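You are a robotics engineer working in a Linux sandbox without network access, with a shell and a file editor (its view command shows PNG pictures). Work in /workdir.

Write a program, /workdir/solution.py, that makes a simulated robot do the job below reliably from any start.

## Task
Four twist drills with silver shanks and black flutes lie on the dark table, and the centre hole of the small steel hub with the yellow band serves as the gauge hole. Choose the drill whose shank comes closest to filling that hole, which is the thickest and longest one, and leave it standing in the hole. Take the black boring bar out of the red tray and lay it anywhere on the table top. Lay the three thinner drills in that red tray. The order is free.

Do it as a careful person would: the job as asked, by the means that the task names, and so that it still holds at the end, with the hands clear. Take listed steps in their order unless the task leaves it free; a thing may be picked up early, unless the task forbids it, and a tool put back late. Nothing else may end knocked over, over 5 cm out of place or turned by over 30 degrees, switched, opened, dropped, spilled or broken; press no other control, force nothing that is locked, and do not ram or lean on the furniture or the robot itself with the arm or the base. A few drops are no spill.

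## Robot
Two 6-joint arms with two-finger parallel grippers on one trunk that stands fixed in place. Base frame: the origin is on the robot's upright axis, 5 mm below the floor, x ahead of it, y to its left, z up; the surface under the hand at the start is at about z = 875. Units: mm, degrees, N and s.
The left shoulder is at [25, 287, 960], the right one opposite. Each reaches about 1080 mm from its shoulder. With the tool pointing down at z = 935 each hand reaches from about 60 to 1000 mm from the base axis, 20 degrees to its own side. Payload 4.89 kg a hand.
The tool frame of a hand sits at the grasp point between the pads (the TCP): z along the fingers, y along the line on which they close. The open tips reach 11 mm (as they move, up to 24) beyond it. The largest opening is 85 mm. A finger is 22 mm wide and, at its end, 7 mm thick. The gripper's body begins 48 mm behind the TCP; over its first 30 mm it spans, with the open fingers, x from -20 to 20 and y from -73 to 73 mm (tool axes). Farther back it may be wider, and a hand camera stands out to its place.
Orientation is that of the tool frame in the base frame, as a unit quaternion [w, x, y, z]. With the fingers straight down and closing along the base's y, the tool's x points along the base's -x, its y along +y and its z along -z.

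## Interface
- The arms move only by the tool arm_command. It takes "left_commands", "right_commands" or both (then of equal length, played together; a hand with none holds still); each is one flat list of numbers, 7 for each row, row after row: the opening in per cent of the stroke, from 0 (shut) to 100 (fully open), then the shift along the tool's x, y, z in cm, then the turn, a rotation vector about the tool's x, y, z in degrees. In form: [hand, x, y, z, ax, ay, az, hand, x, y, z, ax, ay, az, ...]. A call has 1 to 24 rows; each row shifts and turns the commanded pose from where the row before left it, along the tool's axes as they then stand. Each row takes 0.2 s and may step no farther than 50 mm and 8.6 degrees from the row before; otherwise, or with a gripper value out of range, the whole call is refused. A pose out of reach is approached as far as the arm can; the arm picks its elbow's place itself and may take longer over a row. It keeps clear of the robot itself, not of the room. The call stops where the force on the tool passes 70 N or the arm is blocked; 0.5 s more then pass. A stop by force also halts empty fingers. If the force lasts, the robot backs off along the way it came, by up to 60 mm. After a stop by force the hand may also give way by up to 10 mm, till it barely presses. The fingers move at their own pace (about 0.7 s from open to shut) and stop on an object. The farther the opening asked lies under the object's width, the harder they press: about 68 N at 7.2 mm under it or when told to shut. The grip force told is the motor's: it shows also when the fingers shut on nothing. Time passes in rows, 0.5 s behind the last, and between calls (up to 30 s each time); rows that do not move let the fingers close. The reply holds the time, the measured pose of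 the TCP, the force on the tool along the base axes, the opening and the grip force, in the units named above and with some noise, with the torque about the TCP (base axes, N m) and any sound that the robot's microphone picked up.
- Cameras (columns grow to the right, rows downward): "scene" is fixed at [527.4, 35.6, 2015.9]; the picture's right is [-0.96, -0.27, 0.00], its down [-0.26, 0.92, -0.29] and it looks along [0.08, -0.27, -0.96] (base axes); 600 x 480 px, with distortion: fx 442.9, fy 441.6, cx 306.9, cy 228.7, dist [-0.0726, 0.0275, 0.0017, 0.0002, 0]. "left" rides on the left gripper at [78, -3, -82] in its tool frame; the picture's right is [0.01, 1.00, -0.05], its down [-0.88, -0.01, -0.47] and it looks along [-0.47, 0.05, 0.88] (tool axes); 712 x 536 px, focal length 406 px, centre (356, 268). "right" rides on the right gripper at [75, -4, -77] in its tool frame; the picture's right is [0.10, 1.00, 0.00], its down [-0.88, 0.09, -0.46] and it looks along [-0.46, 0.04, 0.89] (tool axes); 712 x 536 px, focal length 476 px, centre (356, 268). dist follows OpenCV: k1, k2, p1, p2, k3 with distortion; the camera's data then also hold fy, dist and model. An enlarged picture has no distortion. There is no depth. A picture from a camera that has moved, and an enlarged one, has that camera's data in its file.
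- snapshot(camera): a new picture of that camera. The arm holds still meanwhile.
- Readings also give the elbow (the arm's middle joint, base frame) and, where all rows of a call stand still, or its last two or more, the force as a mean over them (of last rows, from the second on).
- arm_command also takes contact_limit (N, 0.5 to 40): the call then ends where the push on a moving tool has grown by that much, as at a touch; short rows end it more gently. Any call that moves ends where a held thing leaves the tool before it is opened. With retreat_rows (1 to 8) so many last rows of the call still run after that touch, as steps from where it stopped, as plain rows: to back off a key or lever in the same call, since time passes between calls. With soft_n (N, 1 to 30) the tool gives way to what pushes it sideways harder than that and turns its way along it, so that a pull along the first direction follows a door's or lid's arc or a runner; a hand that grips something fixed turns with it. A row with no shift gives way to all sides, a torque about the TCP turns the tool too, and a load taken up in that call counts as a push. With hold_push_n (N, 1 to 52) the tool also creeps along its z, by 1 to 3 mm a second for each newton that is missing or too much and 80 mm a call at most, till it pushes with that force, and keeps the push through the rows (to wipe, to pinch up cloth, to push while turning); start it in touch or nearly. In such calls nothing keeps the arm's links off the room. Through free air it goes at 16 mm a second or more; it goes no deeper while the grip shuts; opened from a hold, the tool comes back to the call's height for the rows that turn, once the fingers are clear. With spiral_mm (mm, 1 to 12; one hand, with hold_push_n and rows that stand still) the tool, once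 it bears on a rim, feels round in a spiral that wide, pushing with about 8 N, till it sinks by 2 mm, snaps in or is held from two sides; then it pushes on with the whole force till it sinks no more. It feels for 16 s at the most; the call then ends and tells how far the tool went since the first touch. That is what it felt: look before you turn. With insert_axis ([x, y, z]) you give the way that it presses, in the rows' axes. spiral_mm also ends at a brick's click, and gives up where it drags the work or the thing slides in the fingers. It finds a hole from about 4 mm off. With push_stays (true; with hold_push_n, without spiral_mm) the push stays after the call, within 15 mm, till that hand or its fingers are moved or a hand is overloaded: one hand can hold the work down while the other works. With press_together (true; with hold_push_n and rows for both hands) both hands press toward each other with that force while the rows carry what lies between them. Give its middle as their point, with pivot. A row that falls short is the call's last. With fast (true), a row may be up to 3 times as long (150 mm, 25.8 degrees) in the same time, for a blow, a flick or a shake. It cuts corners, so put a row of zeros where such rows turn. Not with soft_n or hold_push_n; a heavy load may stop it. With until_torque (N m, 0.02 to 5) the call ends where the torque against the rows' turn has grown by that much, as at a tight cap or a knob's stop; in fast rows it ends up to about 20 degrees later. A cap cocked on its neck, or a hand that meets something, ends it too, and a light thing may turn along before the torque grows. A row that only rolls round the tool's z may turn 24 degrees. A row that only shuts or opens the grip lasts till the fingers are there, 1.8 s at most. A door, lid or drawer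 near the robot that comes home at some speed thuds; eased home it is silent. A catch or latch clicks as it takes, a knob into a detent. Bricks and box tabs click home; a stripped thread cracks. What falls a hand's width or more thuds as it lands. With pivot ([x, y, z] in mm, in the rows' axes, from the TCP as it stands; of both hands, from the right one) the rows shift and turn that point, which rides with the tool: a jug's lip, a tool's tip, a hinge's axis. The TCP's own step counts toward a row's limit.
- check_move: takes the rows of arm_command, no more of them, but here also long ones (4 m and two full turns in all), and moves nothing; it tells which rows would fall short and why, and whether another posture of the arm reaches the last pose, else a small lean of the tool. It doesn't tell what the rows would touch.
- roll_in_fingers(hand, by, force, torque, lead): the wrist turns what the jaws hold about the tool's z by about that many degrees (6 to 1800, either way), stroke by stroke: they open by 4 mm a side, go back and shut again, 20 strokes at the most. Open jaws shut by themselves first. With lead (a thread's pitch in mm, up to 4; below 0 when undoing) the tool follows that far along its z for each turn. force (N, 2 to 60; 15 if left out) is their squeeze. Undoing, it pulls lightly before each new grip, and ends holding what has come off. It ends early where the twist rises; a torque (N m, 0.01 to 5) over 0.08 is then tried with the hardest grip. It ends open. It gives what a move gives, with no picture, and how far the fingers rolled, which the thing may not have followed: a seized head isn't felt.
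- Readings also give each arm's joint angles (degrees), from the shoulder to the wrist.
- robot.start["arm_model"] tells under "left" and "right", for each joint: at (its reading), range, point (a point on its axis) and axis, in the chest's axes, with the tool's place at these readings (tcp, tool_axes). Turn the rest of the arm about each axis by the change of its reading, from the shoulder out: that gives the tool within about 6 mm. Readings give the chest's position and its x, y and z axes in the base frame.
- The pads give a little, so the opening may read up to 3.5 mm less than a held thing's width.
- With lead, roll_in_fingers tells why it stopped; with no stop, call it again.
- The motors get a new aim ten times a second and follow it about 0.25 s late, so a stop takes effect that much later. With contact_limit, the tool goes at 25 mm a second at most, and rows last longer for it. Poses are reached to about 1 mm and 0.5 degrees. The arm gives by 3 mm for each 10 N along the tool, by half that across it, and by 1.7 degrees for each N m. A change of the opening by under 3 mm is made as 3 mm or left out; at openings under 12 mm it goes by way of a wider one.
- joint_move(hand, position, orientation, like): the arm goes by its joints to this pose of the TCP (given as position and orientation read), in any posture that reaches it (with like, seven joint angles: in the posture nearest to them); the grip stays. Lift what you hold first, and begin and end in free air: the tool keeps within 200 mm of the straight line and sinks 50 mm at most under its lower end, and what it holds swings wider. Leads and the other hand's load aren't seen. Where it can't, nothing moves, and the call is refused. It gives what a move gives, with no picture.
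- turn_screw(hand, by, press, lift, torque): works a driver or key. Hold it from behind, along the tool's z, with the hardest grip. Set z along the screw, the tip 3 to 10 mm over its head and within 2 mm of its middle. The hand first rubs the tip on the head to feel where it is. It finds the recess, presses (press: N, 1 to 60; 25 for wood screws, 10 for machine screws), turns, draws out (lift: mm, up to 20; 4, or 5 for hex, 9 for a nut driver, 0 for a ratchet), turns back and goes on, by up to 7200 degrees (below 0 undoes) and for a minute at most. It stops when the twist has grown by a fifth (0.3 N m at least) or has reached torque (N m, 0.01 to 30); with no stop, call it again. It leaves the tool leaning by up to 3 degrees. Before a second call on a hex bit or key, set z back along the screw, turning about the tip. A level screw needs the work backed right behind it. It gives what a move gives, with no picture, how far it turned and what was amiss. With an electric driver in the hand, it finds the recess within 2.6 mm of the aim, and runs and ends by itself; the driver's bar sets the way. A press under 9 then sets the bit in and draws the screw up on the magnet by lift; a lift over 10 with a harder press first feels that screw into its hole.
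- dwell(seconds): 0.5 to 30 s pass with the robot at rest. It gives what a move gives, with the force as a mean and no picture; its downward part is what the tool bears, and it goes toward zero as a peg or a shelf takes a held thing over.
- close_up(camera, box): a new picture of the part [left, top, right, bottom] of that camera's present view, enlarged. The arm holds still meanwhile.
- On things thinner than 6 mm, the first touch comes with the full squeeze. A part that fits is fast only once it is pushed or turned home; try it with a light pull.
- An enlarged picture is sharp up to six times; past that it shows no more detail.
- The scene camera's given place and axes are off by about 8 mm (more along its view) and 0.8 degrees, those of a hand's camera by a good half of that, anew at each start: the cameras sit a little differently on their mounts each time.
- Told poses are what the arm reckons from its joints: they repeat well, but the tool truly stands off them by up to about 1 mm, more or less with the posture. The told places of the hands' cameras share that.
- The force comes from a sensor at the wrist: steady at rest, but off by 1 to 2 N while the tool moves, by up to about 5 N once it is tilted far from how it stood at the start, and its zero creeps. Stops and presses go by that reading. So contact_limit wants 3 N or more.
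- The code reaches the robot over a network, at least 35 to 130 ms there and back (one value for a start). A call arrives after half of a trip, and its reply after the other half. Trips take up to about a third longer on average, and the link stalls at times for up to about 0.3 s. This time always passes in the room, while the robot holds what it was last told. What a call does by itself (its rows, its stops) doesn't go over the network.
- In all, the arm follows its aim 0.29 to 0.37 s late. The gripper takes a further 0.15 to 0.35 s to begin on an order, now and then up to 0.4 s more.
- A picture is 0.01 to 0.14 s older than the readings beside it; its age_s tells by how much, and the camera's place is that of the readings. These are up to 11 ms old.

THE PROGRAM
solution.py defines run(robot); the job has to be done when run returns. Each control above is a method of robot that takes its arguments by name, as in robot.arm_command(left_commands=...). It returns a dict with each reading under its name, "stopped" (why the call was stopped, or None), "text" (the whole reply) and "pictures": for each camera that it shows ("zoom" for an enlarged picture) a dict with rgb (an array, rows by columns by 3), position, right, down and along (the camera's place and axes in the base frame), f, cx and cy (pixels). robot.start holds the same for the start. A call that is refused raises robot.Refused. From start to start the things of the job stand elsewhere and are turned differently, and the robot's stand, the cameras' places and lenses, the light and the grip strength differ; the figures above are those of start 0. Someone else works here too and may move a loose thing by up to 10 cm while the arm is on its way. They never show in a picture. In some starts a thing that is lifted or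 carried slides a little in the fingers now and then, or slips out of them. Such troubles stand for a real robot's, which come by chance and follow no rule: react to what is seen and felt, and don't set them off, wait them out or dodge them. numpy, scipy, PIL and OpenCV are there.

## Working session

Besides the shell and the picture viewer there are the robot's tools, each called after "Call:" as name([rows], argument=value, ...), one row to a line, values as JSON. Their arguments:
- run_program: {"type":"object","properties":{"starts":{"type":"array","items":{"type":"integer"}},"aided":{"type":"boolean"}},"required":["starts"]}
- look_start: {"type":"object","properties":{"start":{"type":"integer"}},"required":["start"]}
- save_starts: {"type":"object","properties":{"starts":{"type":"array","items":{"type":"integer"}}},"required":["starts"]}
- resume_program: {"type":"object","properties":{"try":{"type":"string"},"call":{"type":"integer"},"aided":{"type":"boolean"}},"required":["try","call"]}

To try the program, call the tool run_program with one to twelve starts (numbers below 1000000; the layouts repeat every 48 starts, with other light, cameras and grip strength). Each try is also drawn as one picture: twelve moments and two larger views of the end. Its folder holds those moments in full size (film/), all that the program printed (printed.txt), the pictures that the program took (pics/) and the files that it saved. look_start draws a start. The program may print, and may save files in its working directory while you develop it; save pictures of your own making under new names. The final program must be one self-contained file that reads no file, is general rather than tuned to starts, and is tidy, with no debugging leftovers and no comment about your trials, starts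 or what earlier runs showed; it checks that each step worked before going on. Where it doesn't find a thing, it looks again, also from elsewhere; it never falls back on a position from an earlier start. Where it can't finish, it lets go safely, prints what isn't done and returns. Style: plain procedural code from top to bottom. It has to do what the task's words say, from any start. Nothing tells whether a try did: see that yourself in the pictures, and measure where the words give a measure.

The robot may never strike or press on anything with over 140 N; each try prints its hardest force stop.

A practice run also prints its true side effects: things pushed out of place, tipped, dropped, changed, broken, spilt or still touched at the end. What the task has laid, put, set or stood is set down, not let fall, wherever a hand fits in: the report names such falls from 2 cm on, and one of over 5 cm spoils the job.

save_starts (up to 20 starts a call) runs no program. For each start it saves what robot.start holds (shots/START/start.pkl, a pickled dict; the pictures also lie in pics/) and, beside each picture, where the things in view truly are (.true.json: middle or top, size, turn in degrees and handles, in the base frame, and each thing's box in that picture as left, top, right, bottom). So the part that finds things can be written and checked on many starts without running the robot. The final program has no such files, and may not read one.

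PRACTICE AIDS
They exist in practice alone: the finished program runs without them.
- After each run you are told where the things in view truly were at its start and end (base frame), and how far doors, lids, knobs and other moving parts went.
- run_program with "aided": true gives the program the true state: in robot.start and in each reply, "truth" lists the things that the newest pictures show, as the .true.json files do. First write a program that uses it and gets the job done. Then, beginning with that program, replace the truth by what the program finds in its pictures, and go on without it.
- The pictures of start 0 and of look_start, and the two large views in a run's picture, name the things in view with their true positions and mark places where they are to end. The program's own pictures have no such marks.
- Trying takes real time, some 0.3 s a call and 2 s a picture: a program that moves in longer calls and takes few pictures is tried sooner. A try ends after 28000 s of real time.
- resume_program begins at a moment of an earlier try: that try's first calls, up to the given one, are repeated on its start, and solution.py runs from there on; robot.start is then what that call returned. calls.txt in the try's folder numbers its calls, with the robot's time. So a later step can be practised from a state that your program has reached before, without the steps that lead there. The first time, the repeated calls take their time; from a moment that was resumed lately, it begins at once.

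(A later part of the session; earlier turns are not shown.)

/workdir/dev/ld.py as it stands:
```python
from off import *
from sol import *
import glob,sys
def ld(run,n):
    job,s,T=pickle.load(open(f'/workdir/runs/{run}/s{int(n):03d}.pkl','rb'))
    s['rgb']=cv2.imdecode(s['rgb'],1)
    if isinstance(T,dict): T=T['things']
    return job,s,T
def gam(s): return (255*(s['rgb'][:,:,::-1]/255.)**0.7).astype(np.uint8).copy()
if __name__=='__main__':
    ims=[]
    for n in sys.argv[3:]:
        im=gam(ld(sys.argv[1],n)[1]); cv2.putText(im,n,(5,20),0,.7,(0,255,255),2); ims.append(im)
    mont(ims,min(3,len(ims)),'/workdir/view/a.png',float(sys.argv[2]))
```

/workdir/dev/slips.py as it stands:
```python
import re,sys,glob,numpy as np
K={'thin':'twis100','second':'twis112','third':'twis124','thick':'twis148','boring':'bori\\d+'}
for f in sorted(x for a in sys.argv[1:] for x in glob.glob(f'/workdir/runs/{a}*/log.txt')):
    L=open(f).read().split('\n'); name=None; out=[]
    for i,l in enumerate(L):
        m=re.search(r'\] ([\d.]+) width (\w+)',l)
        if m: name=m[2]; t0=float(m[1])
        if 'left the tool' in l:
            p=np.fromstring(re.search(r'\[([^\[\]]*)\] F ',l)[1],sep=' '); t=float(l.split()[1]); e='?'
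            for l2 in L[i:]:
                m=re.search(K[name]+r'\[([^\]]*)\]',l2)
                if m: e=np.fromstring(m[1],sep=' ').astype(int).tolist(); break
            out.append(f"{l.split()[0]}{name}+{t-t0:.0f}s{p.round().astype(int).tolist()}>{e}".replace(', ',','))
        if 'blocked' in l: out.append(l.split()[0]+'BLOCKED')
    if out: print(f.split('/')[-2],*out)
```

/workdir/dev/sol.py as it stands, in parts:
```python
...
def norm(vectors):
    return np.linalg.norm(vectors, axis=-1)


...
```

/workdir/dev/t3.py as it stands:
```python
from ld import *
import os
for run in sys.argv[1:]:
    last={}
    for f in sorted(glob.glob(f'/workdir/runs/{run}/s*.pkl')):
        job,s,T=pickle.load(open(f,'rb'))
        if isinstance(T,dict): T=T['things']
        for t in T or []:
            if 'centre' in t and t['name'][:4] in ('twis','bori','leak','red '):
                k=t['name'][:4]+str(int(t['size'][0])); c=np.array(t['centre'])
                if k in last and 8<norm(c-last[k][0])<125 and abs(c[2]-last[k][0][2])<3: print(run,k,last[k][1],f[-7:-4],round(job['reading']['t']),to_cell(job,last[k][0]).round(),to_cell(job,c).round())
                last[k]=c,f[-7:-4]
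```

Call:
run_program(starts=[56,57,58,59,62,63,64,65], aided=true)

```text
start 56: the program ran to its end; ended at 252 s after 116 calls; force stops 0; side effects: none; picture: runs/017_start56/film.png
truly, at the start (base frame, mm): boring bar middle [700.0, 219.0, 963.0], turned -41.0 degrees; bay 7 table top [796.0, -209.0, 869.0], turned -129.0 degrees; twist drill middle [440.0, 42.0, 874.0], turned -154.0 degrees; red tool tray top [762.0, 168.0, 954.0], turned -39.0 degrees; twist drill middle [519.0, -35.0, 873.0], turned -129.0 degrees; twist drill middle [691.0, 131.0, 872.0], turned 14.0 degrees; twist drill middle [610.0, -103.0, 876.0], turned 155.0 degrees; hub bore top [673.0, -41.0, 879.0], turned 157.0 degrees; leak master hub middle [673.0, -41.0, 891.0], turned 134.0 degrees; job card middle [736.0, 294.0, 1419.0], turned -39.0 degrees; red tool tray middle [762.0, 168.0, 964.0], turned -39.0 degrees; carrier casting middle [810.0, -340.0, 891.0], turned -34.0 degrees
truly, at the end (base frame, mm): boring bar middle [917.0, -125.0, 878.0], turned -39.0 degrees; bay 7 table top [796.0, -209.0, 869.0], turned -129.0 degrees; twist drill middle [764.0, 134.0, 959.0], turned 160.0 degrees; red tool tray top [762.0, 168.0, 954.0], turned -39.0 degrees; twist drill middle [737.0, 212.0, 958.0], turned -19.0 degrees; twist drill middle [759.0, 171.0, 957.0], turned -20.0 degrees; twist drill middle [674.0, -41.0, 953.0], turned -136.0 degrees; hub bore top [673.0, -41.0, 879.0], turned 157.0 degrees
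The job is done.
t 252 real 384 [0, 0, 0, 0, 0]

start 57: the program ran to its end; ended at 266 s after 119 calls; force stops 0; side effects: none; picture: runs/017_start57/film.png
truly, at the start (base frame, mm): boring bar middle [719.0, 201.0, 956.0], turned -42.0 degrees; bay 7 table top [810.0, -228.0, 861.0], turned -130.0 degrees; twist drill middle [520.0, 67.0, 867.0], turned -112.0 degrees; red tool tray top [780.0, 150.0, 946.0], turned -40.0 degrees; twist drill middle [743.0, 71.0, 866.0], turned -99.0 degrees; twist drill middle [685.0, -36.0, 865.0], turned -134.0 degrees; twist drill middle [721.0, -205.0, 869.0], turned -92.0 degrees; hub bore top [554.0, -229.0, 871.0], turned -177.0 degrees; leak master hub middle [554.0, -229.0, 884.0], turned 161.0 degrees; job card middle [756.0, 276.0, 1411.0], turned -40.0 degrees; red tool tray middle [780.0, 150.0, 956.0], turned -40.0 degrees; carrier casting middle [866.0, -293.0, 883.0], turned 14.0 degrees
truly, at the end (base frame, mm): boring bar middle [599.0, 21.0, 871.0], turned -100.0 degrees; bay 7 table top [810.0, -228.0, 861.0], turned -130.0 degrees; twist drill middle [783.0, 151.0, 952.0], turned -1.0 degrees; red tool tray top [781.0, 150.0, 946.0], turned -40.0 degrees; twist drill middle [823.0, 117.0, 951.0], turned -180.0 degrees; twist drill middle [723.0, 198.0, 950.0], turned 179.0 degrees; twist drill middle [554.0, -229.0, 945.0], turned -98.0 degrees; hub bore top [554.0, -229.0, 871.0], turned -177.0 degrees
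The job is done.
t 266 real 400 [0, 0, 0, 0, 0]

start 58: the program ran to its end; ended at 247 s after 116 calls; force stops 0; side effects: none; picture: runs/017_start58/film.png
truly, at the start (base frame, mm): boring bar middle [716.0, 134.0, 962.0], turned -51.0 degrees; bay 7 table top [739.0, -303.0, 867.0], turned -139.0 degrees; twist drill middle [547.0, 126.0, 873.0], turned 158.0 degrees; red tool tray top [768.0, 74.0, 952.0], turned -49.0 degrees; twist drill middle [628.0, 78.0, 872.0], turned -149.0 degrees; twist drill middle [700.0, 31.0, 871.0], turned -126.0 degrees; twist drill middle [747.0, -64.0, 875.0], turned -76.0 degrees; hub bore top [455.0, 10.0, 877.0], turned -124.0 degrees; leak master hub middle [455.0, 10.0, 890.0], turned -147.0 degrees; red tool tray middle [768.0, 74.0, 962.0], turned -49.0 degrees; job card middle [764.0, 203.0, 1417.0], turned -49.0 degrees; carrier casting middle [863.0, -330.0, 888.0], turned -10.0 degrees
truly, at the end (base frame, mm): boring bar middle [601.0, -238.0, 877.0], turned -79.0 degrees; bay 7 table top [739.0, -303.0, 867.0], turned -139.0 degrees; twist drill middle [789.0, 29.0, 958.0], turned 170.0 degrees; red tool tray top [768.0, 74.0, 952.0], turned -49.0 degrees; twist drill middle [756.0, 66.0, 957.0], turned 171.0 degrees; twist drill middle [737.0, 113.0, 956.0], turned 171.0 degrees; twist drill middle [456.0, 10.0, 951.0], turned -21.0 degrees; hub bore top [456.0, 10.0, 877.0], turned -124.0 degrees
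The job is done.
t 247 real 382 [0, 0, 0, 0, 0]

start 59: the program ran to its end; ended at 265 s after 118 calls; force stops 0; side effects: none; picture: runs/017_start59/film.png
truly, at the start (base frame, mm): boring bar middle [709.0, 203.0, 972.0], turned -45.0 degrees; bay 7 table top [773.0, -230.0, 877.0], turned -133.0 degrees; twist drill middle [440.0, 83.0, 883.0], turned 49.0 degrees; red tool tray top [767.0, 148.0, 962.0], turned -43.0 degrees; twist drill middle [568.0, 174.0, 882.0], turned 114.0 degrees; twist drill middle [610.0, 70.0, 881.0], turned 68.0 degrees; twist drill middle [623.0, -68.0, 884.0], turned -77.0 degrees; hub bore top [577.0, -206.0, 887.0], turned 51.0 degrees; leak master hub middle [577.0, -206.0, 900.0], turned 29.0 degrees; carrier casting middle [789.0, -322.0, 897.0], turned -13.0 degrees; job card middle [750.0, 276.0, 1427.0], turned -43.0 degrees; red tool tray middle [767.0, 148.0, 972.0], turned -43.0 degrees
truly, at the end (base frame, mm): boring bar middle [829.0, -91.0, 887.0], turned -13.0 degrees; bay 7 table top [773.0, -230.0, 877.0], turned -133.0 degrees; twist drill middle [781.0, 96.0, 968.0], turned -24.0 degrees; red tool tray top [769.0, 149.0, 962.0], turned -43.0 degrees; twist drill middle [788.0, 131.0, 967.0], turned -24.0 degrees; twist drill middle [712.0, 201.0, 966.0], turned -4.0 degrees; twist drill middle [578.0, -207.0, 961.0], turned -85.0 degrees; hub bore top [577.0, -206.0, 887.0], turned 51.0 degrees
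The job is done.
t 265 real 400 [0, 0, 0, 0, 0]

start 62: the program ran to its end; ended at 247 s after 116 calls; force stops 0; side effects: none; picture: runs/017_start62/film.png
truly, at the start (base frame, mm): boring bar middle [706.0, -252.0, 956.0], turned -85.0 degrees; bay 7 table top [477.0, -626.0, 861.0], turned -173.0 degrees; twist drill middle [628.0, -161.0, 867.0], turned 176.0 degrees; red tool tray top [715.0, -332.0, 946.0], turned -83.0 degrees; twist drill middle [544.0, -268.0, 866.0], turned -66.0 degrees; twist drill middle [676.0, -324.0, 865.0], turned 169.0 degrees; twist drill middle [510.0, -410.0, 869.0], turned 113.0 degrees; hub bore top [437.0, -255.0, 871.0], turned 47.0 degrees; carrier casting middle [563.0, -703.0, 883.0], turned -59.0 degrees; leak master hub middle [437.0, -255.0, 884.0], turned 25.0 degrees; mill 6 emergency stop middle [629.0, -944.0, 1291.0], slid to 0.0 (shut 0.0, open 9.0); red tool tray middle [715.0, -332.0, 956.0], turned -83.0 degrees; mill 6 main switch middle [452.0, -981.0, 1291.0], turned to 90.0 degrees (shut 0.0, open 90.0); carrier casting middle [674.0, -942.0, 883.0], turned 177.0 degrees
truly, at the end (base frame, mm): boring bar middle [322.0, -501.0, 871.0], turned -84.0 degrees; bay 7 table top [477.0, -626.0, 861.0], turned -173.0 degrees; twist drill middle [742.0, -433.0, 952.0], turned -104.0 degrees; red tool tray top [715.0, -332.0, 946.0], turned -83.0 degrees; twist drill middle [724.0, -278.0, 951.0], turned -64.0 degrees; twist drill middle [706.0, -353.0, 950.0], turned 96.0 degrees; twist drill middle [438.0, -254.0, 945.0], turned 131.0 degrees; hub bore top [437.0, -255.0, 871.0], turned 47.0 degrees; leak master hub middle [437.0, -255.0, 884.0], turned 25.0 degrees
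truly, parts that move: mill 6 emergency stop slides from 0 (shut) to 9 (open) mm: 0 at the start, 0 to 0 on the way, 0 at the end; mill 6 main switch turns from 0 (shut) to 90 (open) degrees: 90 at the start, 90 to 90 on the way, 90 at the end
The job is done.
t 247 real 381 [0, 0, 0, 0, 0]

start 63: the program ran to its end; ended at 287 s after 138 calls; force stops 0; side effects: none; picture: runs/017_start63/film.png
truly, at the start (base frame, mm): boring bar middle [697.0, 214.0, 955.0], turned -40.0 degrees; bay 7 table top [802.0, -211.0, 860.0], turned -128.0 degrees; twist drill middle [475.0, 34.0, 866.0], turned -129.0 degrees; red tool tray top [760.0, 165.0, 945.0], turned -38.0 degrees; twist drill middle [708.0, 77.0, 865.0], turned 168.0 degrees; twist drill middle [702.0, -9.0, 864.0], turned 111.0 degrees; twist drill middle [646.0, -199.0, 868.0], turned -140.0 degrees; hub bore top [478.0, -95.0, 870.0], turned -66.0 degrees; leak master hub middle [478.0, -95.0, 883.0], turned -89.0 degrees; job card middle [731.0, 290.0, 1410.0], turned -38.0 degrees; red tool tray middle [760.0, 165.0, 955.0], turned -38.0 degrees; carrier casting middle [814.0, -288.0, 881.0], turned -9.0 degrees
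truly, at the end (base frame, mm): boring bar middle [582.0, 35.0, 870.0], turned -98.0 degrees; bay 7 table top [802.0, -211.0, 860.0], turned -128.0 degrees; twist drill middle [676.0, 228.0, 951.0], turned 2.0 degrees; red tool tray top [760.0, 165.0, 945.0], turned -38.0 degrees; twist drill middle [780.0, 148.0, 950.0], turned 178.0 degrees; twist drill middle [713.0, 187.0, 949.0], turned -178.0 degrees; twist drill middle [478.0, -94.0, 944.0], turned 5.0 degrees; hub bore top [478.0, -95.0, 870.0], turned -66.0 degrees
The job is done.
t 287 real 442 [0, 0, 1, 0, 0]

start 64: the program ran to its end; ended at 253 s after 117 calls; force stops 0; side effects: none; picture: runs/017_start64/film.png
truly, at the start (base frame, mm): boring bar middle [721.0, 269.0, 965.0], turned -46.0 degrees; bay 7 table top [782.0, -165.0, 871.0], turned -134.0 degrees; twist drill middle [373.0, 57.0, 876.0], turned 41.0 degrees; red tool tray top [779.0, 213.0, 956.0], turned -44.0 degrees; twist drill middle [598.0, 154.0, 875.0], turned -52.0 degrees; twist drill middle [578.0, 67.0, 874.0], turned -33.0 degrees; twist drill middle [557.0, -18.0, 878.0], turned 120.0 degrees; hub bore top [457.0, -15.0, 881.0], turned -17.0 degrees; leak master hub middle [457.0, -15.0, 893.0], turned -39.0 degrees; red tool tray middle [779.0, 213.0, 966.0], turned -44.0 degrees; carrier casting middle [717.0, -250.0, 891.0], turned -8.0 degrees; job card middle [763.0, 341.0, 1421.0], turned -44.0 degrees
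truly, at the end (base frame, mm): boring bar middle [876.0, -61.0, 880.0], turned -44.0 degrees; bay 7 table top [782.0, -165.0, 871.0], turned -134.0 degrees; twist drill middle [813.0, 179.0, 961.0], turned 176.0 degrees; red tool tray top [779.0, 213.0, 956.0], turned -44.0 degrees; twist drill middle [779.0, 214.0, 960.0], turned -4.0 degrees; twist drill middle [716.0, 256.0, 959.0], turned 176.0 degrees; twist drill middle [456.0, -16.0, 955.0], turned 55.0 degrees; hub bore top [457.0, -15.0, 881.0], turned -17.0 degrees
The job is done.
t 253 real 391 [0, 0, 0, 0, 0]

start 65: the program ran to its end; ended at 282 s after 130 calls; force stops 0; side effects: none; picture: runs/017_start65/film.png
truly, at the start (base frame, mm): boring bar middle [719.0, 129.0, 957.0], turned -44.0 degrees; bay 7 table top [795.0, -302.0, 862.0], turned -132.0 degrees; twist drill middle [486.0, 25.0, 867.0], turned -79.0 degrees; red tool tray top [779.0, 76.0, 947.0], turned -42.0 degrees; twist drill middle [621.0, 89.0, 866.0], turned -153.0 degrees; twist drill middle [699.0, 26.0, 865.0], turned -139.0 degrees; twist drill middle [763.0, -69.0, 869.0], turned 12.0 degrees; hub bore top [536.0, -142.0, 872.0], turned 86.0 degrees; leak master hub middle [536.0, -142.0, 884.0], turned 64.0 degrees; job card middle [759.0, 203.0, 1412.0], turned -42.0 degrees; carrier casting middle [829.0, -275.0, 884.0], turned -19.0 degrees; red tool tray middle [779.0, 76.0, 957.0], turned -42.0 degrees
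truly, at the end (base frame, mm): boring bar middle [634.0, -132.0, 872.0], turned -72.0 degrees; bay 7 table top [795.0, -302.0, 862.0], turned -132.0 degrees; twist drill middle [701.0, 144.0, 952.0], turned -2.0 degrees; red tool tray top [779.0, 76.0, 947.0], turned -42.0 degrees; twist drill middle [767.0, 67.0, 951.0], turned 177.0 degrees; twist drill middle [740.0, 110.0, 950.0], turned 177.0 degrees; twist drill middle [536.0, -141.0, 946.0], turned -78.0 degrees; hub bore top [536.0, -142.0, 872.0], turned 86.0 degrees
The job is done.
t 282 real 429 [0, 0, 0, 0, 0]
```

```bash
cd /workdir/dev; cat > near.py <<'E'
import re,sys,glob,numpy as np
for f in sorted(x for a in sys.argv[1:] for x in glob.glob(f'/workdir/runs/{a}*/log.txt')):
    t=open(f).read()
    touch=[float(x) for x in re.findall(r'\d touch (-?[\d.]+)',t)]
    chk=sorted((float(b),a[:4]) for a,b in re.findall(r'check (\w+) \w+ \[[^\]]*\]h-?\d+s([\d.]+)',t))
    F=[(round(np.linalg.norm(eval(b))),a) for a,b in re.findall(r'\[(\d+)\][^\n]* F (\[[^\]]*\])',t)]
    home=re.findall(r'\d home (-?\d+\.\d)\d* (-?\d+\.\d)',t); st=re.findall(r'standing (-?\d\.\d\d?)',t)
    print(f.split('/')[-2],'touch',min(touch),max(touch),'chk',*[f'{b}{a}' for a,b in chk[:3]],'F',max(F),'home',*['/'.join(h) for h in home],'st',st[-1],'spiral',t.count('spiral_mm'),'push',t.count(' push '),'stop',t.count('False)'),'stock',t.count(' stock '))
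E
python3 near.py 017; python3 slips.py 017; python3 t3.py $(cd ../runs; ls -d 017*)
```

```text
017_start56 touch -1.47 -0.27 chk bori0.77 seco0.82 thin0.86 F (5, '33') home 2.6/2.3 st 0.95 spiral 0 push 0 stop 0 stock 1
017_start57 touch -0.39 0.32 chk bori0.53 thic0.61 bori0.84 F (5, '34') home 1.8/2.5 st 0.97 spiral 1 push 0 stop 0 stock 1
017_start58 touch -0.87 -0.32 chk bori0.67 bori0.71 thir0.77 F (6, '34') home 2.2/2.0 st 0.98 spiral 1 push 0 stop 0 stock 1
017_start59 touch -2.47 0.22 chk bori0.69 thir0.69 thin0.71 F (5, '37') home 2.0/2.2 st 0.82 spiral 0 push 0 stop 0 stock 1
017_start62 touch -1.48 -0.5 chk bori0.6 thin0.74 thin0.75 F (5, '37') home 1.5/2.3 st 0.97 spiral 0 push 0 stop 0 stock 1
017_start63 touch -0.38 0.4 chk bori0.61 bori0.61 thir0.7 F (6, '34') home 2.1/2.1 st 0.99 spiral 0 push 0 stop 0 stock 2
017_start64 touch -1.39 0.2 chk thir0.51 bori0.76 thir0.77 F (5, '36') home 1.6/2.1 st 0.91 spiral 0 push 0 stop 0 stock 1
017_start65 touch -1.74 1.4 chk thic0.78 thic0.79 bori0.81 F (5, '33') home 1.5/2.4 st 0.83 spiral 0 push 0 stop 1 stock 1
017_start63 twis124 077 087 185 [-143. -279.    6.] [-190. -307.    6.]
```

Call:
run_program(starts=[67,68,69,70,71,72,73,74,76,77,78,80], aided=true)

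```text
start 67: the program ran to its end; ended at 298 s after 139 calls; force stops 0; side effects: none; picture: runs/018_start67/film.png
truly, at the start (base frame, mm): boring bar middle [741.0, 150.0, 966.0], turned -53.0 degrees; bay 7 table top [749.0, -288.0, 871.0], turned -141.0 degrees; twist drill middle [491.0, -81.0, 877.0], turned -24.0 degrees; red tool tray top [792.0, 88.0, 956.0], turned -51.0 degrees; twist drill middle [649.0, -58.0, 876.0], turned 154.0 degrees; twist drill middle [772.0, -7.0, 875.0], turned 100.0 degrees; twist drill middle [620.0, -179.0, 878.0], turned -117.0 degrees; hub bore top [646.0, -309.0, 881.0], turned -39.0 degrees; leak master hub middle [646.0, -309.0, 894.0], turned -61.0 degrees; red tool tray middle [792.0, 88.0, 966.0], turned -51.0 degrees; job card middle [792.0, 217.0, 1421.0], turned -51.0 degrees; carrier casting middle [821.0, -373.0, 892.0], turned -16.0 degrees
truly, at the end (base frame, mm): boring bar middle [588.0, 61.0, 881.0], turned -171.0 degrees; bay 7 table top [749.0, -288.0, 871.0], turned -141.0 degrees; twist drill middle [825.0, 47.0, 962.0], turned 89.0 degrees; red tool tray top [792.0, 88.0, 956.0], turned -51.0 degrees; twist drill middle [752.0, 118.0, 961.0], turned 109.0 degrees; twist drill middle [786.0, 139.0, 960.0], turned 109.0 degrees; twist drill middle [644.0, -310.0, 955.0], turned -154.0 degrees; hub bore top [645.0, -310.0, 881.0], turned -39.0 degrees
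truly, parts that move: mill 6 main switch turns from 0 (shut) to 90 (open) degrees: 90 at the start, 90 to 90 on the way, 90 at the end
The left arm was stopped in row 6 (left hand): the held thing left the tool.
The boring bar has slipped out of the fingers.
The job is done.
t 298 real 413 [0, 0, 0, 0, 1]

start 68: the program ran to its end; ended at 261 s after 118 calls; force stops 0; side effects: none; picture: runs/018_start68/film.png
truly, at the start (base frame, mm): boring bar middle [713.0, 263.0, 972.0], turned -41.0 degrees; bay 7 table top [810.0, -164.0, 878.0], turned -129.0 degrees; twist drill middle [526.0, 169.0, 883.0], turned -127.0 degrees; red tool tray top [775.0, 213.0, 963.0], turned -39.0 degrees; twist drill middle [611.0, 152.0, 882.0], turned -179.0 degrees; twist drill middle [770.0, 90.0, 881.0], turned 93.0 degrees; twist drill middle [709.0, -72.0, 885.0], turned -29.0 degrees; hub bore top [425.0, 79.0, 888.0], turned 140.0 degrees; job card middle [749.0, 339.0, 1428.0], turned -39.0 degrees; red tool tray middle [775.0, 213.0, 973.0], turned -39.0 degrees; leak master hub middle [425.0, 79.0, 900.0], turned 118.0 degrees
truly, at the end (base frame, mm): boring bar middle [572.0, -150.0, 887.0], turned -39.0 degrees; bay 7 table top [810.0, -164.0, 878.0], turned -129.0 degrees; twist drill middle [807.0, 172.0, 968.0], turned 180.0 degrees; red tool tray top [775.0, 213.0, 963.0], turned -39.0 degrees; twist drill middle [717.0, 262.0, 967.0], turned -179.0 degrees; twist drill middle [753.0, 229.0, 966.0], turned 1.0 degrees; twist drill middle [425.0, 79.0, 962.0], turned -60.0 degrees; hub bore top [425.0, 79.0, 888.0], turned 140.0 degrees
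The job is done.
t 261 real 351 [0, 0, 0, 0, 0]

start 69: the program ran to its end; ended at 278 s after 117 calls; force stops 0; side effects: none; picture: runs/018_start69/film.png
truly, at the start (base frame, mm): boring bar middle [691.0, 185.0, 961.0], turned -41.0 degrees; bay 7 table top [790.0, -241.0, 866.0], turned -129.0 degrees; twist drill middle [452.0, -8.0, 871.0], turned 112.0 degrees; red tool tray top [753.0, 135.0, 951.0], turned -39.0 degrees; twist drill middle [589.0, 63.0, 870.0], turned 70.0 degrees; twist drill middle [697.0, 63.0, 870.0], turned -17.0 degrees; twist drill middle [682.0, -128.0, 873.0], turned 84.0 degrees; hub bore top [671.0, -333.0, 876.0], turned 106.0 degrees; leak master hub middle [671.0, -333.0, 888.0], turned 84.0 degrees; job card middle [726.0, 261.0, 1416.0], turned -39.0 degrees; red tool tray middle [753.0, 135.0, 961.0], turned -39.0 degrees
truly, at the end (base frame, mm): boring bar middle [904.0, -154.0, 876.0], turned -8.0 degrees; bay 7 table top [790.0, -241.0, 866.0], turned -129.0 degrees; twist drill middle [721.0, 180.0, 956.0], turned -19.0 degrees; red tool tray top [753.0, 135.0, 951.0], turned -39.0 degrees; twist drill middle [758.0, 98.0, 955.0], turned 142.0 degrees; twist drill middle [782.0, 129.0, 955.0], turned -27.0 degrees; twist drill middle [673.0, -337.0, 950.0], turned 86.0 degrees; hub bore top [673.0, -335.0, 876.0], turned 101.0 degrees
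truly, parts that move: mill 6 main switch turns from 0 (shut) to 90 (open) degrees: 90 at the start, 90 to 90 on the way, 90 at the end
The job is done.
t 278 real 387 [0, 0, 0, 0, 0]

start 70: the program ran to its end; ended at 288 s after 133 calls; force stops 0; side effects: none; picture: runs/018_start70/film.png
truly, at the start (base frame, mm): boring bar middle [712.0, 127.0, 968.0], turned -47.0 degrees; bay 7 table top [768.0, -308.0, 874.0], turned -135.0 degrees; twist drill middle [489.0, 48.0, 879.0], turned -92.0 degrees; red tool tray top [769.0, 71.0, 958.0], turned -45.0 degrees; twist drill middle [601.0, 120.0, 878.0], turned 165.0 degrees; twist drill middle [666.0, 36.0, 877.0], turned -80.0 degrees; twist drill middle [715.0, -34.0, 881.0], turned 27.0 degrees; hub bore top [808.0, -119.0, 883.0], turned -162.0 degrees; job card middle [755.0, 199.0, 1423.0], turned -45.0 degrees; red tool tray middle [769.0, 71.0, 968.0], turned -45.0 degrees; leak master hub middle [808.0, -119.0, 896.0], turned 175.0 degrees
truly, at the end (base frame, mm): boring bar middle [531.0, -270.0, 883.0], turned -45.0 degrees; bay 7 table top [768.0, -308.0, 874.0], turned -135.0 degrees; twist drill middle [701.0, 143.0, 964.0], turned 94.0 degrees; red tool tray top [769.0, 71.0, 958.0], turned -45.0 degrees; twist drill middle [789.0, 52.0, 963.0], turned -85.0 degrees; twist drill middle [735.0, 107.0, 962.0], turned -85.0 degrees; twist drill middle [807.0, -121.0, 957.0], turned -147.0 degrees; hub bore top [808.0, -120.0, 883.0], turned -162.0 degrees
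The job is done.
t 288 real 390 [0, 0, 0, 0, 0]

start 71: the program ran to its end; ended at 441 s after 210 calls; force stops 0; side effects: none; picture: runs/018_start71/film.png
truly, at the start (base frame, mm): boring bar middle [786.0, 82.0, 969.0], turned -54.0 degrees; bay 7 table top [789.0, -356.0, 874.0], turned -142.0 degrees; twist drill middle [521.0, -68.0, 880.0], turned -118.0 degrees; red tool tray top [836.0, 19.0, 959.0], turned -52.0 degrees; twist drill middle [727.0, 46.0, 879.0], turned -135.0 degrees; twist drill middle [769.0, 3.0, 878.0], turned -137.0 degrees; twist drill middle [789.0, -85.0, 882.0], turned -137.0 degrees; hub bore top [661.0, -149.0, 884.0], turned 117.0 degrees; leak master hub middle [661.0, -149.0, 897.0], turned 94.0 degrees; red tool tray middle [836.0, 19.0, 969.0], turned -52.0 degrees; job card middle [838.0, 148.0, 1424.0], turned -52.0 degrees
truly, at the end (base frame, mm): boring bar middle [586.0, -327.0, 884.0], turned -52.0 degrees; bay 7 table top [789.0, -356.0, 874.0], turned -142.0 degrees; twist drill middle [813.0, 70.0, 965.0], turned -32.0 degrees; red tool tray top [838.0, 21.0, 959.0], turned -51.0 degrees; twist drill middle [828.0, 10.0, 964.0], turned 128.0 degrees; twist drill middle [770.0, 128.0, 963.0], turned -32.0 degrees; twist drill middle [660.0, -150.0, 958.0], turned -160.0 degrees; hub bore top [661.0, -149.0, 884.0], turned 117.0 degrees
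The left arm was stopped in row 8 (left hand): the held thing left the tool.
The thin drill has slipped out of the fingers.
The left arm was stopped in row 7 (left hand): the held thing left the tool.
The thin drill has slipped out of the fingers.
The thin drill has slipped out of the fingers.
The third drill has slipped out of the fingers.
The job is done.
t 440 real 570 [3, 0, 1, 0, 0]

start 72: the program ran to its end; ended at 287 s after 128 calls; force stops 0; side effects: none; picture: runs/018_start72/film.png
truly, at the start (base frame, mm): boring bar middle [687.0, -289.0, 959.0], turned -85.0 degrees; bay 7 table top [459.0, -663.0, 864.0], turned -173.0 degrees; twist drill middle [451.0, -232.0, 869.0], turned -145.0 degrees; red tool tray top [697.0, -368.0, 949.0], turned -83.0 degrees; twist drill middle [609.0, -295.0, 868.0], turned -166.0 degrees; twist drill middle [623.0, -347.0, 867.0], turned -179.0 degrees; twist drill middle [605.0, -469.0, 871.0], turned 108.0 degrees; hub bore top [288.0, -506.0, 874.0], turned 116.0 degrees; carrier casting middle [529.0, -740.0, 886.0], turned -54.0 degrees; leak master hub middle [288.0, -506.0, 886.0], turned 94.0 degrees; red tool tray middle [697.0, -368.0, 959.0], turned -83.0 degrees
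truly, at the end (base frame, mm): boring bar middle [493.0, -426.0, 874.0], turned -83.0 degrees; bay 7 table top [459.0, -663.0, 864.0], turned -173.0 degrees; twist drill middle [451.0, -232.0, 869.0], turned -145.0 degrees; red tool tray top [697.0, -368.0, 949.0], turned -83.0 degrees; twist drill middle [559.0, -328.0, 868.0], turned 61.0 degrees; twist drill middle [693.0, -341.0, 952.0], turned 136.0 degrees; twist drill middle [605.0, -469.0, 871.0], turned 108.0 degrees; hub bore top [288.0, -506.0, 874.0], turned 116.0 degrees; leak master hub middle [288.0, -506.0, 886.0], turned 94.0 degrees; carrier casting middle [529.0, -740.0, 886.0], turned -54.0 degrees; red tool tray middle [697.0, -368.0, 959.0], turned -83.0 degrees
The second drill has slipped out of the fingers.
The left arm was stopped in row 7 (left hand): the held thing left the tool.
The second drill has slipped out of the fingers.
Not in its place: second drill, third drill, thick drill
t 287 real 385 [0, 8, 8, 8, 0]

start 73: the program ran to its end; ended at 347 s after 173 calls; force stops 0; side effects: none; picture: runs/018_start73/film.png
truly, at the start (base frame, mm): boring bar middle [704.0, 240.0, 957.0], turned -45.0 degrees; bay 7 table top [769.0, -194.0, 863.0], turned -133.0 degrees; twist drill middle [525.0, 190.0, 868.0], turned -133.0 degrees; red tool tray top [762.0, 185.0, 948.0], turned -43.0 degrees; twist drill middle [591.0, 156.0, 868.0], turned -140.0 degrees; twist drill middle [655.0, 153.0, 867.0], turned -98.0 degrees; twist drill middle [685.0, -20.0, 870.0], turned 27.0 degrees; hub bore top [435.0, 94.0, 873.0], turned 100.0 degrees; leak master hub middle [435.0, 94.0, 885.0], turned 78.0 degrees; job card middle [746.0, 312.0, 1413.0], turned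 -43.0 degrees; red tool tray middle [762.0, 185.0, 958.0], turned -43.0 degrees
truly, at the end (base frame, mm): boring bar middle [534.0, -163.0, 872.0], turned -44.0 degrees; bay 7 table top [769.0, -194.0, 863.0], turned -133.0 degrees; twist drill middle [675.0, 270.0, 953.0], turned -84.0 degrees; red tool tray top [763.0, 185.0, 948.0], turned -43.0 degrees; twist drill middle [782.0, 169.0, 953.0], turned -84.0 degrees; twist drill middle [728.0, 221.0, 952.0], turned -84.0 degrees; twist drill middle [435.0, 93.0, 947.0], turned -143.0 degrees; hub bore top [435.0, 94.0, 873.0], turned 100.0 degrees
The third drill has slipped out of the fingers.
The job is done.
t 347 real 452 [0, 0, 2, 0, 0]

start 74: the program ran to its end; ended at 345 s after 162 calls; force stops 0; side effects: none; picture: runs/018_start74/film.png
truly, at the start (base frame, mm): boring bar middle [785.0, 203.0, 955.0], turned -46.0 degrees; bay 7 table top [846.0, -231.0, 860.0], turned -134.0 degrees; twist drill middle [655.0, 194.0, 866.0], turned -141.0 degrees; red tool tray top [842.0, 147.0, 945.0], turned -44.0 degrees; twist drill middle [699.0, 169.0, 865.0], turned 55.0 degrees; twist drill middle [777.0, 110.0, 864.0], turned -147.0 degrees; twist drill middle [684.0, -87.0, 868.0], turned 174.0 degrees; hub bore top [753.0, -183.0, 870.0], turned 126.0 degrees; leak master hub middle [753.0, -183.0, 883.0], turned 104.0 degrees; carrier casting middle [912.0, -215.0, 880.0], turned -90.0 degrees; red tool tray middle [842.0, 147.0, 955.0], turned -44.0 degrees; job card middle [827.0, 275.0, 1410.0], turned -44.0 degrees
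truly, at the end (base frame, mm): boring bar middle [520.0, -40.0, 870.0], turned -73.0 degrees; bay 7 table top [846.0, -231.0, 860.0], turned -134.0 degrees; twist drill middle [752.0, 196.0, 951.0], turned 116.0 degrees; red tool tray top [843.0, 147.0, 945.0], turned -44.0 degrees; twist drill middle [814.0, 195.0, 950.0], turned -24.0 degrees; twist drill middle [832.0, 140.0, 949.0], turned 136.0 degrees; twist drill middle [684.0, -87.0, 868.0], turned 174.0 degrees; hub bore top [753.0, -183.0, 870.0], turned 126.0 degrees
The left arm was stopped in row 6 (left hand): the held thing left the tool.
The second drill has slipped out of the fingers.
The third drill has slipped out of the fingers.
The left arm was stopped in row 6 (left hand): the held thing left the tool.
The third drill has slipped out of the fingers.
The job is done.
t 345 real 454 [0, 1, 2, 0, 0]

start 76: the program ran to its end; ended at 270 s after 118 calls; force stops 0; side effects: none; picture: runs/018_start76/film.png
truly, at the start (base frame, mm): boring bar middle [704.0, 80.0, 963.0], turned -50.0 degrees; twist drill middle [464.0, -58.0, 874.0], turned -152.0 degrees; red tool tray top [757.0, 20.0, 954.0], turned -48.0 degrees; twist drill middle [639.0, 41.0, 873.0], turned 92.0 degrees; twist drill middle [689.0, -44.0, 872.0], turned -139.0 degrees; twist drill middle [648.0, -177.0, 876.0], turned -140.0 degrees; hub bore top [497.0, -197.0, 879.0], turned -155.0 degrees; leak master hub middle [497.0, -197.0, 891.0], turned -177.0 degrees; carrier casting middle [793.0, -335.0, 891.0], turned -83.0 degrees; red tool tray middle [757.0, 20.0, 964.0], turned -48.0 degrees; job card middle [750.0, 149.0, 1419.0], turned -48.0 degrees
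truly, at the end (base frame, mm): boring bar middle [593.0, -54.0, 878.0], turned -78.0 degrees; bay 7 table top [734.0, -357.0, 869.0], turned -138.0 degrees; twist drill middle [674.0, 115.0, 959.0], turned 172.0 degrees; red tool tray top [757.0, 20.0, 954.0], turned -48.0 degrees; twist drill middle [766.0, -5.0, 958.0], turned -46.0 degrees; twist drill middle [708.0, 78.0, 957.0], turned 171.0 degrees; twist drill middle [497.0, -195.0, 953.0], turned 57.0 degrees; hub bore top [497.0, -197.0, 879.0], turned -155.0 degrees; leak master hub middle [497.0, -197.0, 891.0], turned -177.0 degrees
truly, parts that move: mill 6 main switch turns from 0 (shut) to 90 (open) degrees: 90 at the start, 90 to 90 on the way, 90 at the end; mill 6 emergency stop slides from 0 (shut) to 9 (open) mm: 0 at the start, 0 to 0 on the way, 0 at the end
The job is done.
t 270 real 361 [0, 0, 0, 0, 0]

start 77: the program ran to its end; ended at 253 s after 116 calls; force stops 0; side effects: none; picture: runs/018_start77/film.png
truly, at the start (base frame, mm): boring bar middle [723.0, 253.0, 964.0], turned -42.0 degrees; bay 7 table top [812.0, -176.0, 869.0], turned -130.0 degrees; twist drill middle [504.0, 105.0, 875.0], turned 167.0 degrees; red tool tray top [784.0, 201.0, 954.0], turned -40.0 degrees; twist drill middle [676.0, 142.0, 874.0], turned -169.0 degrees; twist drill middle [715.0, 60.0, 873.0], turned 77.0 degrees; twist drill middle [738.0, -209.0, 877.0], turned -35.0 degrees; hub bore top [821.0, -95.0, 879.0], turned 144.0 degrees; job card middle [761.0, 328.0, 1419.0], turned -40.0 degrees; red tool tray middle [784.0, 201.0, 964.0], turned -40.0 degrees
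truly, at the end (base frame, mm): boring bar middle [474.0, -72.0, 879.0], turned -40.0 degrees; bay 7 table top [812.0, -176.0, 869.0], turned -130.0 degrees; twist drill middle [823.0, 207.0, 960.0], turned -22.0 degrees; red tool tray top [784.0, 201.0, 954.0], turned -40.0 degrees; twist drill middle [746.0, 198.0, 959.0], turned 159.0 degrees; twist drill middle [727.0, 250.0, 958.0], turned -1.0 degrees; twist drill middle [818.0, -96.0, 953.0], turned -153.0 degrees; hub bore top [820.0, -95.0, 879.0], turned 144.0 degrees
The job is done.
t 253 real 352 [0, 0, 0, 0, 0]

start 78: the program ran to its end; ended at 489 s after 237 calls; force stops 0; side effects: none; picture: runs/018_start78/film.png
truly, at the start (base frame, mm): boring bar middle [704.0, 229.0, 957.0], turned -45.0 degrees; bay 7 table top [774.0, -204.0, 862.0], turned -133.0 degrees; twist drill middle [495.0, 106.0, 868.0], turned 154.0 degrees; red tool tray top [763.0, 174.0, 947.0], turned -43.0 degrees; twist drill middle [657.0, 157.0, 867.0], turned -141.0 degrees; twist drill middle [662.0, 106.0, 866.0], turned -120.0 degrees; twist drill middle [732.0, -23.0, 870.0], turned 177.0 degrees; hub bore top [645.0, -179.0, 872.0], turned -42.0 degrees; leak master hub middle [645.0, -179.0, 885.0], turned -64.0 degrees; carrier casting middle [824.0, -242.0, 885.0], turned -53.0 degrees; red tool tray middle [763.0, 174.0, 957.0], turned -43.0 degrees; job card middle [745.0, 302.0, 1412.0], turned -43.0 degrees
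truly, at the end (base frame, mm): boring bar middle [439.0, -84.0, 872.0], turned -43.0 degrees; bay 7 table top [774.0, -204.0, 862.0], turned -133.0 degrees; twist drill middle [772.0, 148.0, 953.0], turned -23.0 degrees; red tool tray top [763.0, 174.0, 947.0], turned -43.0 degrees; twist drill middle [744.0, 192.0, 952.0], turned 177.0 degrees; twist drill middle [709.0, 226.0, 951.0], turned 178.0 degrees; twist drill middle [643.0, -182.0, 946.0], turned -47.0 degrees; hub bore top [645.0, -181.0, 872.0], turned -41.0 degrees; leak master hub middle [645.0, -181.0, 885.0], turned -63.0 degrees; carrier casting middle [824.0, -242.0, 885.0], turned -53.0 degrees
truly, parts that move: mill 6 main switch turns from 0 (shut) to 90 (open) degrees: 90 at the start, 90 to 90 on the way, 90 at the end; mill 6 emergency stop slides from 0 (shut) to 9 (open) mm: 0 at the start, 0 to 0 on the way, 0 at the end
The left arm was stopped in row 18 (left hand): the held thing left the tool.
The boring bar has slipped out of the fingers.
The second drill has slipped out of the fingers.
The left arm was stopped in row 10 (left hand): the held thing left the tool.
The second drill has slipped out of the fingers.
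The left arm was stopped in row 14 (left hand): the held thing left the tool.
The second drill has slipped out of the fingers.
The left arm was stopped in row 13 (left hand): the held thing left the tool.
The thick drill has slipped out of the fingers.
A call was refused: row 1 steps farther than a row can; nothing moved
A call was refused: row 1 steps farther than a row can; nothing moved
A call was refused: row 1 steps farther than a row can; nothing moved
The job is done.
t 488 real 646 [0, 3, 0, 1, 1]

start 80: the program ran to its end; ended at 345 s after 162 calls; force stops 0; side effects: none; picture: runs/018_start80/film.png
truly, at the start (base frame, mm): boring bar middle [692.0, 244.0, 957.0], turned -42.0 degrees; bay 7 table top [781.0, -185.0, 862.0], turned -130.0 degrees; twist drill middle [468.0, 26.0, 867.0], turned -53.0 degrees; red tool tray top [753.0, 192.0, 947.0], turned -40.0 degrees; twist drill middle [545.0, 103.0, 866.0], turned -116.0 degrees; twist drill middle [582.0, 44.0, 865.0], turned 96.0 degrees; twist drill middle [650.0, -36.0, 869.0], turned -121.0 degrees; hub bore top [778.0, -64.0, 872.0], turned -135.0 degrees; red tool tray middle [753.0, 192.0, 957.0], turned -40.0 degrees; job card middle [729.0, 319.0, 1412.0], turned -40.0 degrees; leak master hub middle [778.0, -64.0, 884.0], turned -157.0 degrees
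truly, at the end (base frame, mm): boring bar middle [577.0, -196.0, 872.0], turned -40.0 degrees; bay 7 table top [781.0, -185.0, 862.0], turned -130.0 degrees; twist drill middle [790.0, 162.0, 952.0], turned -1.0 degrees; red tool tray top [753.0, 192.0, 947.0], turned -40.0 degrees; twist drill middle [725.0, 200.0, 951.0], turned 180.0 degrees; twist drill middle [693.0, 242.0, 950.0], turned 0.0 degrees; twist drill middle [770.0, -81.0, 946.0], turned -150.0 degrees; hub bore top [769.0, -82.0, 872.0], turned -136.0 degrees
The second drill has slipped out of the fingers.
The left arm was stopped in row 11 (left hand): the held thing left the tool.
The second drill has slipped out of the fingers.
The job is done.
t 345 real 445 [0, 2, 0, 0, 0]
```

```bash
cd /workdir/dev; python3 near.py 018; python3 slips.py 018; grep -n 'slip\|left the tool' ../runs/018_start72/log.txt | head -3; tail -62 ../runs/018_start72/log.txt | head -42 | cut -c1-200; echo; grep 'standing\|thick\|stock' ../runs/018_start74/log.txt | grep -v 'standing -\|standing 0.0' | cut -c1-260
```

```text
018_start67 touch 0.57 1.63 chk bori0.43 bori0.66 thin0.73 F (10, '32') home 1.7/2.4 st 0.99 spiral 1 push 0 stop 0 stock 2
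018_start68 touch -1.25 -0.28 chk thir0.63 thic0.75 bori0.82 F (5, '34') home 1.6/2.3 st 0.98 spiral 1 push 0 stop 0 stock 1
018_start69 touch -1.28 -0.55 chk bori0.83 bori0.9 thir0.91 F (9, '112') home 2.7/2.4 st 0.75 spiral 1 push 0 stop 0 stock 1
018_start70 touch -1.6 -0.26 chk thic0.8 bori0.81 thin0.81 F (6, '35') home 1.6/2.5 st 0.88 spiral 0 push 0 stop 1 stock 1
018_start71 touch -1.16 -0.02 chk seco0.57 bori0.73 bori0.74 F (5, '35') home 2.3/2.3 st 0.95 spiral 1 push 0 stop 0 stock 5
018_start72 touch -0.1 2.92 chk bori0.74 thic0.74 bori0.75 F (6, '35') home st -0.03 spiral 0 push 1 stop 13 stock 4
018_start73 touch -0.81 0.22 chk bori0.71 thic0.74 bori0.8 F (7, '165') home 2.2/2.0 st 1.0 spiral 1 push 0 stop 1 stock 3
018_start74 touch 0.21 0.91 chk bori0.09 bori0.73 seco0.73 F (4, '37') home st 0.52 spiral 0 push 0 stop 0 stock 4
018_start76 touch -3.13 0.03 chk seco0.56 bori0.57 thic0.92 F (5, '34') home 1.7/2.2 st 0.99 spiral 0 push 0 stop 0 stock 1
018_start77 touch -1.4 -0.76 chk thin0.69 seco0.76 thic0.81 F (5, '38') home 2.2/2.4 st 0.84 spiral 1 push 0 stop 0 stock 1
018_start78 touch -0.73 31.71 chk seco0.69 seco0.7 bori0.77 F (5, '58') home 1.6/1.6 st 0.98 spiral 1 push 0 stop 0 stock 6
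018_start80 touch -0.25 0.3 chk thir0.68 bori0.77 bori0.79 F (5, '67') home 1.1/0.9 st 0.89 spiral 1 push 0 stop 0 stock 3
018_start67 [36]boring+8s[-147,-189,153]>[-135,-188,11]
018_start71 [52]thin+5s[-14,-114,75]>[-15,-97,4] [75]thin+5s[4,-267,111]>[-31,-218,4] [97]thin+3s[-22,-167,78]>[-30,-209,4] [137]third+2s[-150,-246,66]>[-126,-298,6]
018_start72 [67]second+2s[-81,-85,36]>[-81,-80,5] [92]second+9s[-75,-80,204]>[-47,-98,5]
018_start73 [105]third+3s[-125,-161,69]>[-146,-168,5]
018_start74 [67]second+5s[-110,-257,86]>[-102,-162,5] [106]third+3s[-173,-126,74]>[-154,-108,6] [131]third+5s[-154,-186,76]>[-184,-175,6]
018_start78 [36]boring+7s[-75,-391,87]>[-51,-329,10] [91]second+3s[-69,-118,76]>[-54,-104,5] [115]second+6s[-36,-143,117]>[-37,-184,5] [138]second+7s[-8,-147,167]>[-23,-164,5] [196]thick+7s[135,-281,102]>[137,-264,8]
018_start80 [68]second+3s[-104,-193,51]>[-101,-201,4] [92]second+6s[-26,-105,178]>[-102,-107,4]
105:[67] 154.6     left 3  [-80.77 -84.78  35.69] F [-0.6, 1.6, 0.4] w 0.0 stopped in row 3 (left hand): the held thing left the tool; the commanded pose is now the measured one 
142:[92] 207.9     left 16  [-74.66 -79.74 203.59] F [0.9, 0.3, -0.2] w 0.0 stopped in row 7 (left hand): the held thing left the tool; the commanded pose is now the measured one 
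[105] 232.3 shot left
[105] 232.3 check third drill [-165.  -227.2    5.4]h-62s0.86 [-163.1 -228.5    5.4]h-62s0.94
[105] 232.3 check thick drill [  92.  -101.4    7.4]h-167s0.74 [  92.  -101.4    7.4]h-168s0.79
[105] 232.3 check boring bar [  34.  -210.     9.6]h-179s0.74 [  34.  -210.     9.6]h179s0.86
[105] 232.3 check thin drill [-25.8   1.4  88.5]h-140s0.92 [-26.5   0.7  88.5]h-140s0.94
[105] 232.3 seek ('second drill',) 0.0 [[1.01]
 [0.19]]
[105] 232.3 stock [array([ 348., -209.,    0.]), array([ 570., -191.,    0.])] [  89.  -420.5    0. ] {'thir': '[-165.  -227.2    5.4]h-62s0.86', 'thic': '[  92.  -101.4    7.4]h-167s0.74', 'bori': '[
[105] 232.3 plan second drill None
[105] 232.3 push second drill ('right', array([ -1.63, -84.06,  26.44]), array([  -8.95, -153.68,   26.44])) [-0.26  0.59 -0.77]
[106] 239.6     left 14  [-394.63  -78.62  388.09] F [0.8, 0.2, 0.0] w 85.1  
[107] 243.2     left 14  [-768.34 -331.61  375.29] F [-0.6, 0.7, -0.2] w 85.1  
[108] 246.8     right 14  [   5.62 -205.96  201.39] F [-0.5, 1.0, -0.2] w 0.0  
[109] 250.2     right 13  [  12.5  -116.56   74.59] F [-1.1, 0.9, -0.4] w 0.0  
[110] 252.3     right 7 {'contact_limit': 8.0} [  4.08 -98.78  51.69] F [-1.1, 1.0, -0.4] w 0.0  
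[111] 254.2     right 6 {'contact_limit': 8.0} [ -1.59 -84.24  30.09] F [-0.8, 1.2, -0.1] w 0.0  
[112] 256.4     right 13 {'contact_limit': 5.0} [ -1.27 -84.07  25.69] F [-0.4, 1.1, 0.6] w 0.0 stopped in row 8 (right hand): the force on the tool changed by as much as was asked; the commanded pose
[112] 256.4 touch 0.05
[113] 257.4     right 1  [ -1.47 -84.05  25.89] F [-0.5, 1.4, -0.4] w 0.0  
[114] 261.7     right 18 {'contact_limit': 12.0} [  -9.31 -154.72   27.19] F [-0.1, 1.4, -0.5] w 0.0  
[115] 263.7     right 6  [   4.49 -187.01   74.29] F [-0.3, 1.4, -0.8] w 0.0  
[116] 267.9     right 17  [ -58.01 -324.05  246.99] F [-0.1, 0.1, 0.2] w 0.0  
[117] 270.0     right 2  [ -58.01 -324.05  246.99] F [-0.1, 0.0, 0.1] w 85.1  
[118] 270.0 shot right twis112[ -56. -132.    5.]y144t120
[119] 273.1     right 11  [ -49.85 -207.82  195.69] F [-0.6, 0.3, 0.0] w 85.1  
[120] 273.1 shot right
[121] 278.1     right 21  [ -52.96 -249.64  179.69] F [-0.3, 0.4, -0.1] w 85.1  
[122] 278.1 shot right
[123] 281.0     right 10  [ 28.27 -74.89 265.39] F [-0.4, -0.1, 0.3] w 85.1  
[124] 281.0 shot right
[125] 283.9     right 10  [ 110.3  -267.24  177.79] F [-0.6, 0.5, -0.2] w 85.1  
[126] 283.9 shot right
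[127] 286.9     right 11  [ 177.53 -343.34  247.09] F [-0.3, 0.3, 0.3] w 85.1  
[128] 286.9 shot right
[128] 286.9 check third drill [-165.8 -227.7    5.4]h-59s0.81 [-165.  -227.2    5.4]h-62s0.86
[128] 286.9 check thick drill [  89.6 -104.     7.4]h-168s0.85 [  92.  -101.4    7.4]h-167s0.74
[128] 286.9 check boring bar [  33.  -210.     9.6]h-179s0.82 [  34.  -210.     9.6]h-179s0.74
[128] 286.9 check thin drill [-27.3   0.1  88.5]h-138s0.77 [-25.8   1.4  88.5]h-140s0.92
[128] 286.9 seek ('second drill',) 0.0 [[0.89]
 [0.21]]
[128] 286.9 stock [array([ 342., -218.,    0.]), array([ -51., -548.,    0.])] [  89.  -421.5    0. ] {'thir': '[-165.8 -227.7    5.4]h-59s0.81', 'thic': '[  89.6 -104.     7.4]h-168s0.85', 'bori': '[
[128] 286.9 plan third drill ('left', array([-24.8, 180. , -40. ,   0. ]), True)

[25] 47.6 standing 0.521365
[25] 47.6 stock [array([ 297., -215.,    0.]), array([ 543., -158.,    0.])] [ 162.5 -301.     0. ] {'thic': '[ 162.5 -301.    84. ]h0s0.00', 'bori': '[-84.    1.   94.6]h178s0.89', 'thin': '[-21.8 -72.    3.5]h-102s0.80', 'seco': '[-119.2  -81.1    4.4]h98s0.
[80] 171.7 stock [array([ 297., -215.,    0.])] [ 162.5 -300.5    0. ] {'thic': '[ 162.5 -301.    84. ]h0s0.00', 'thir': '[-168.9  -96.1    5.4]h-96s0.82', 'thin': '[ -4.  -12.   88.5]h-177s0.84', 'bori': '[-105.8 -357.1    9.6]h150s0.69', 'seco': '[-101.1 -15
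[120] 252.0 stock [array([ 297., -215.,    0.])] [ 162.5 -300.5    0. ] {'thic': '[ 162.5 -301.    84. ]h0s0.00', 'thin': '[ -3.  -11.9  88.5]h-178s0.98', 'bori': '[-104.9 -357.6    9.6]h151s0.74', 'seco': '[-54.1  15.5  89.4]h18s0.96', 'thir': '[-154.  -109. 
[144] 304.9 stock [array([ 297., -215.,    0.])] [ 163. -301.    0.] {'thic': '[ 162.5 -301.    84. ]h0s0.00', 'thin': '[ -4.  -12.   88.5]h-178s0.85', 'bori': '[-104.9 -357.6    9.6]h150s0.73', 'seco': '[-54.4  16.5  89.4]h19s0.93', 'thir': '[-183.  -173.1   
```

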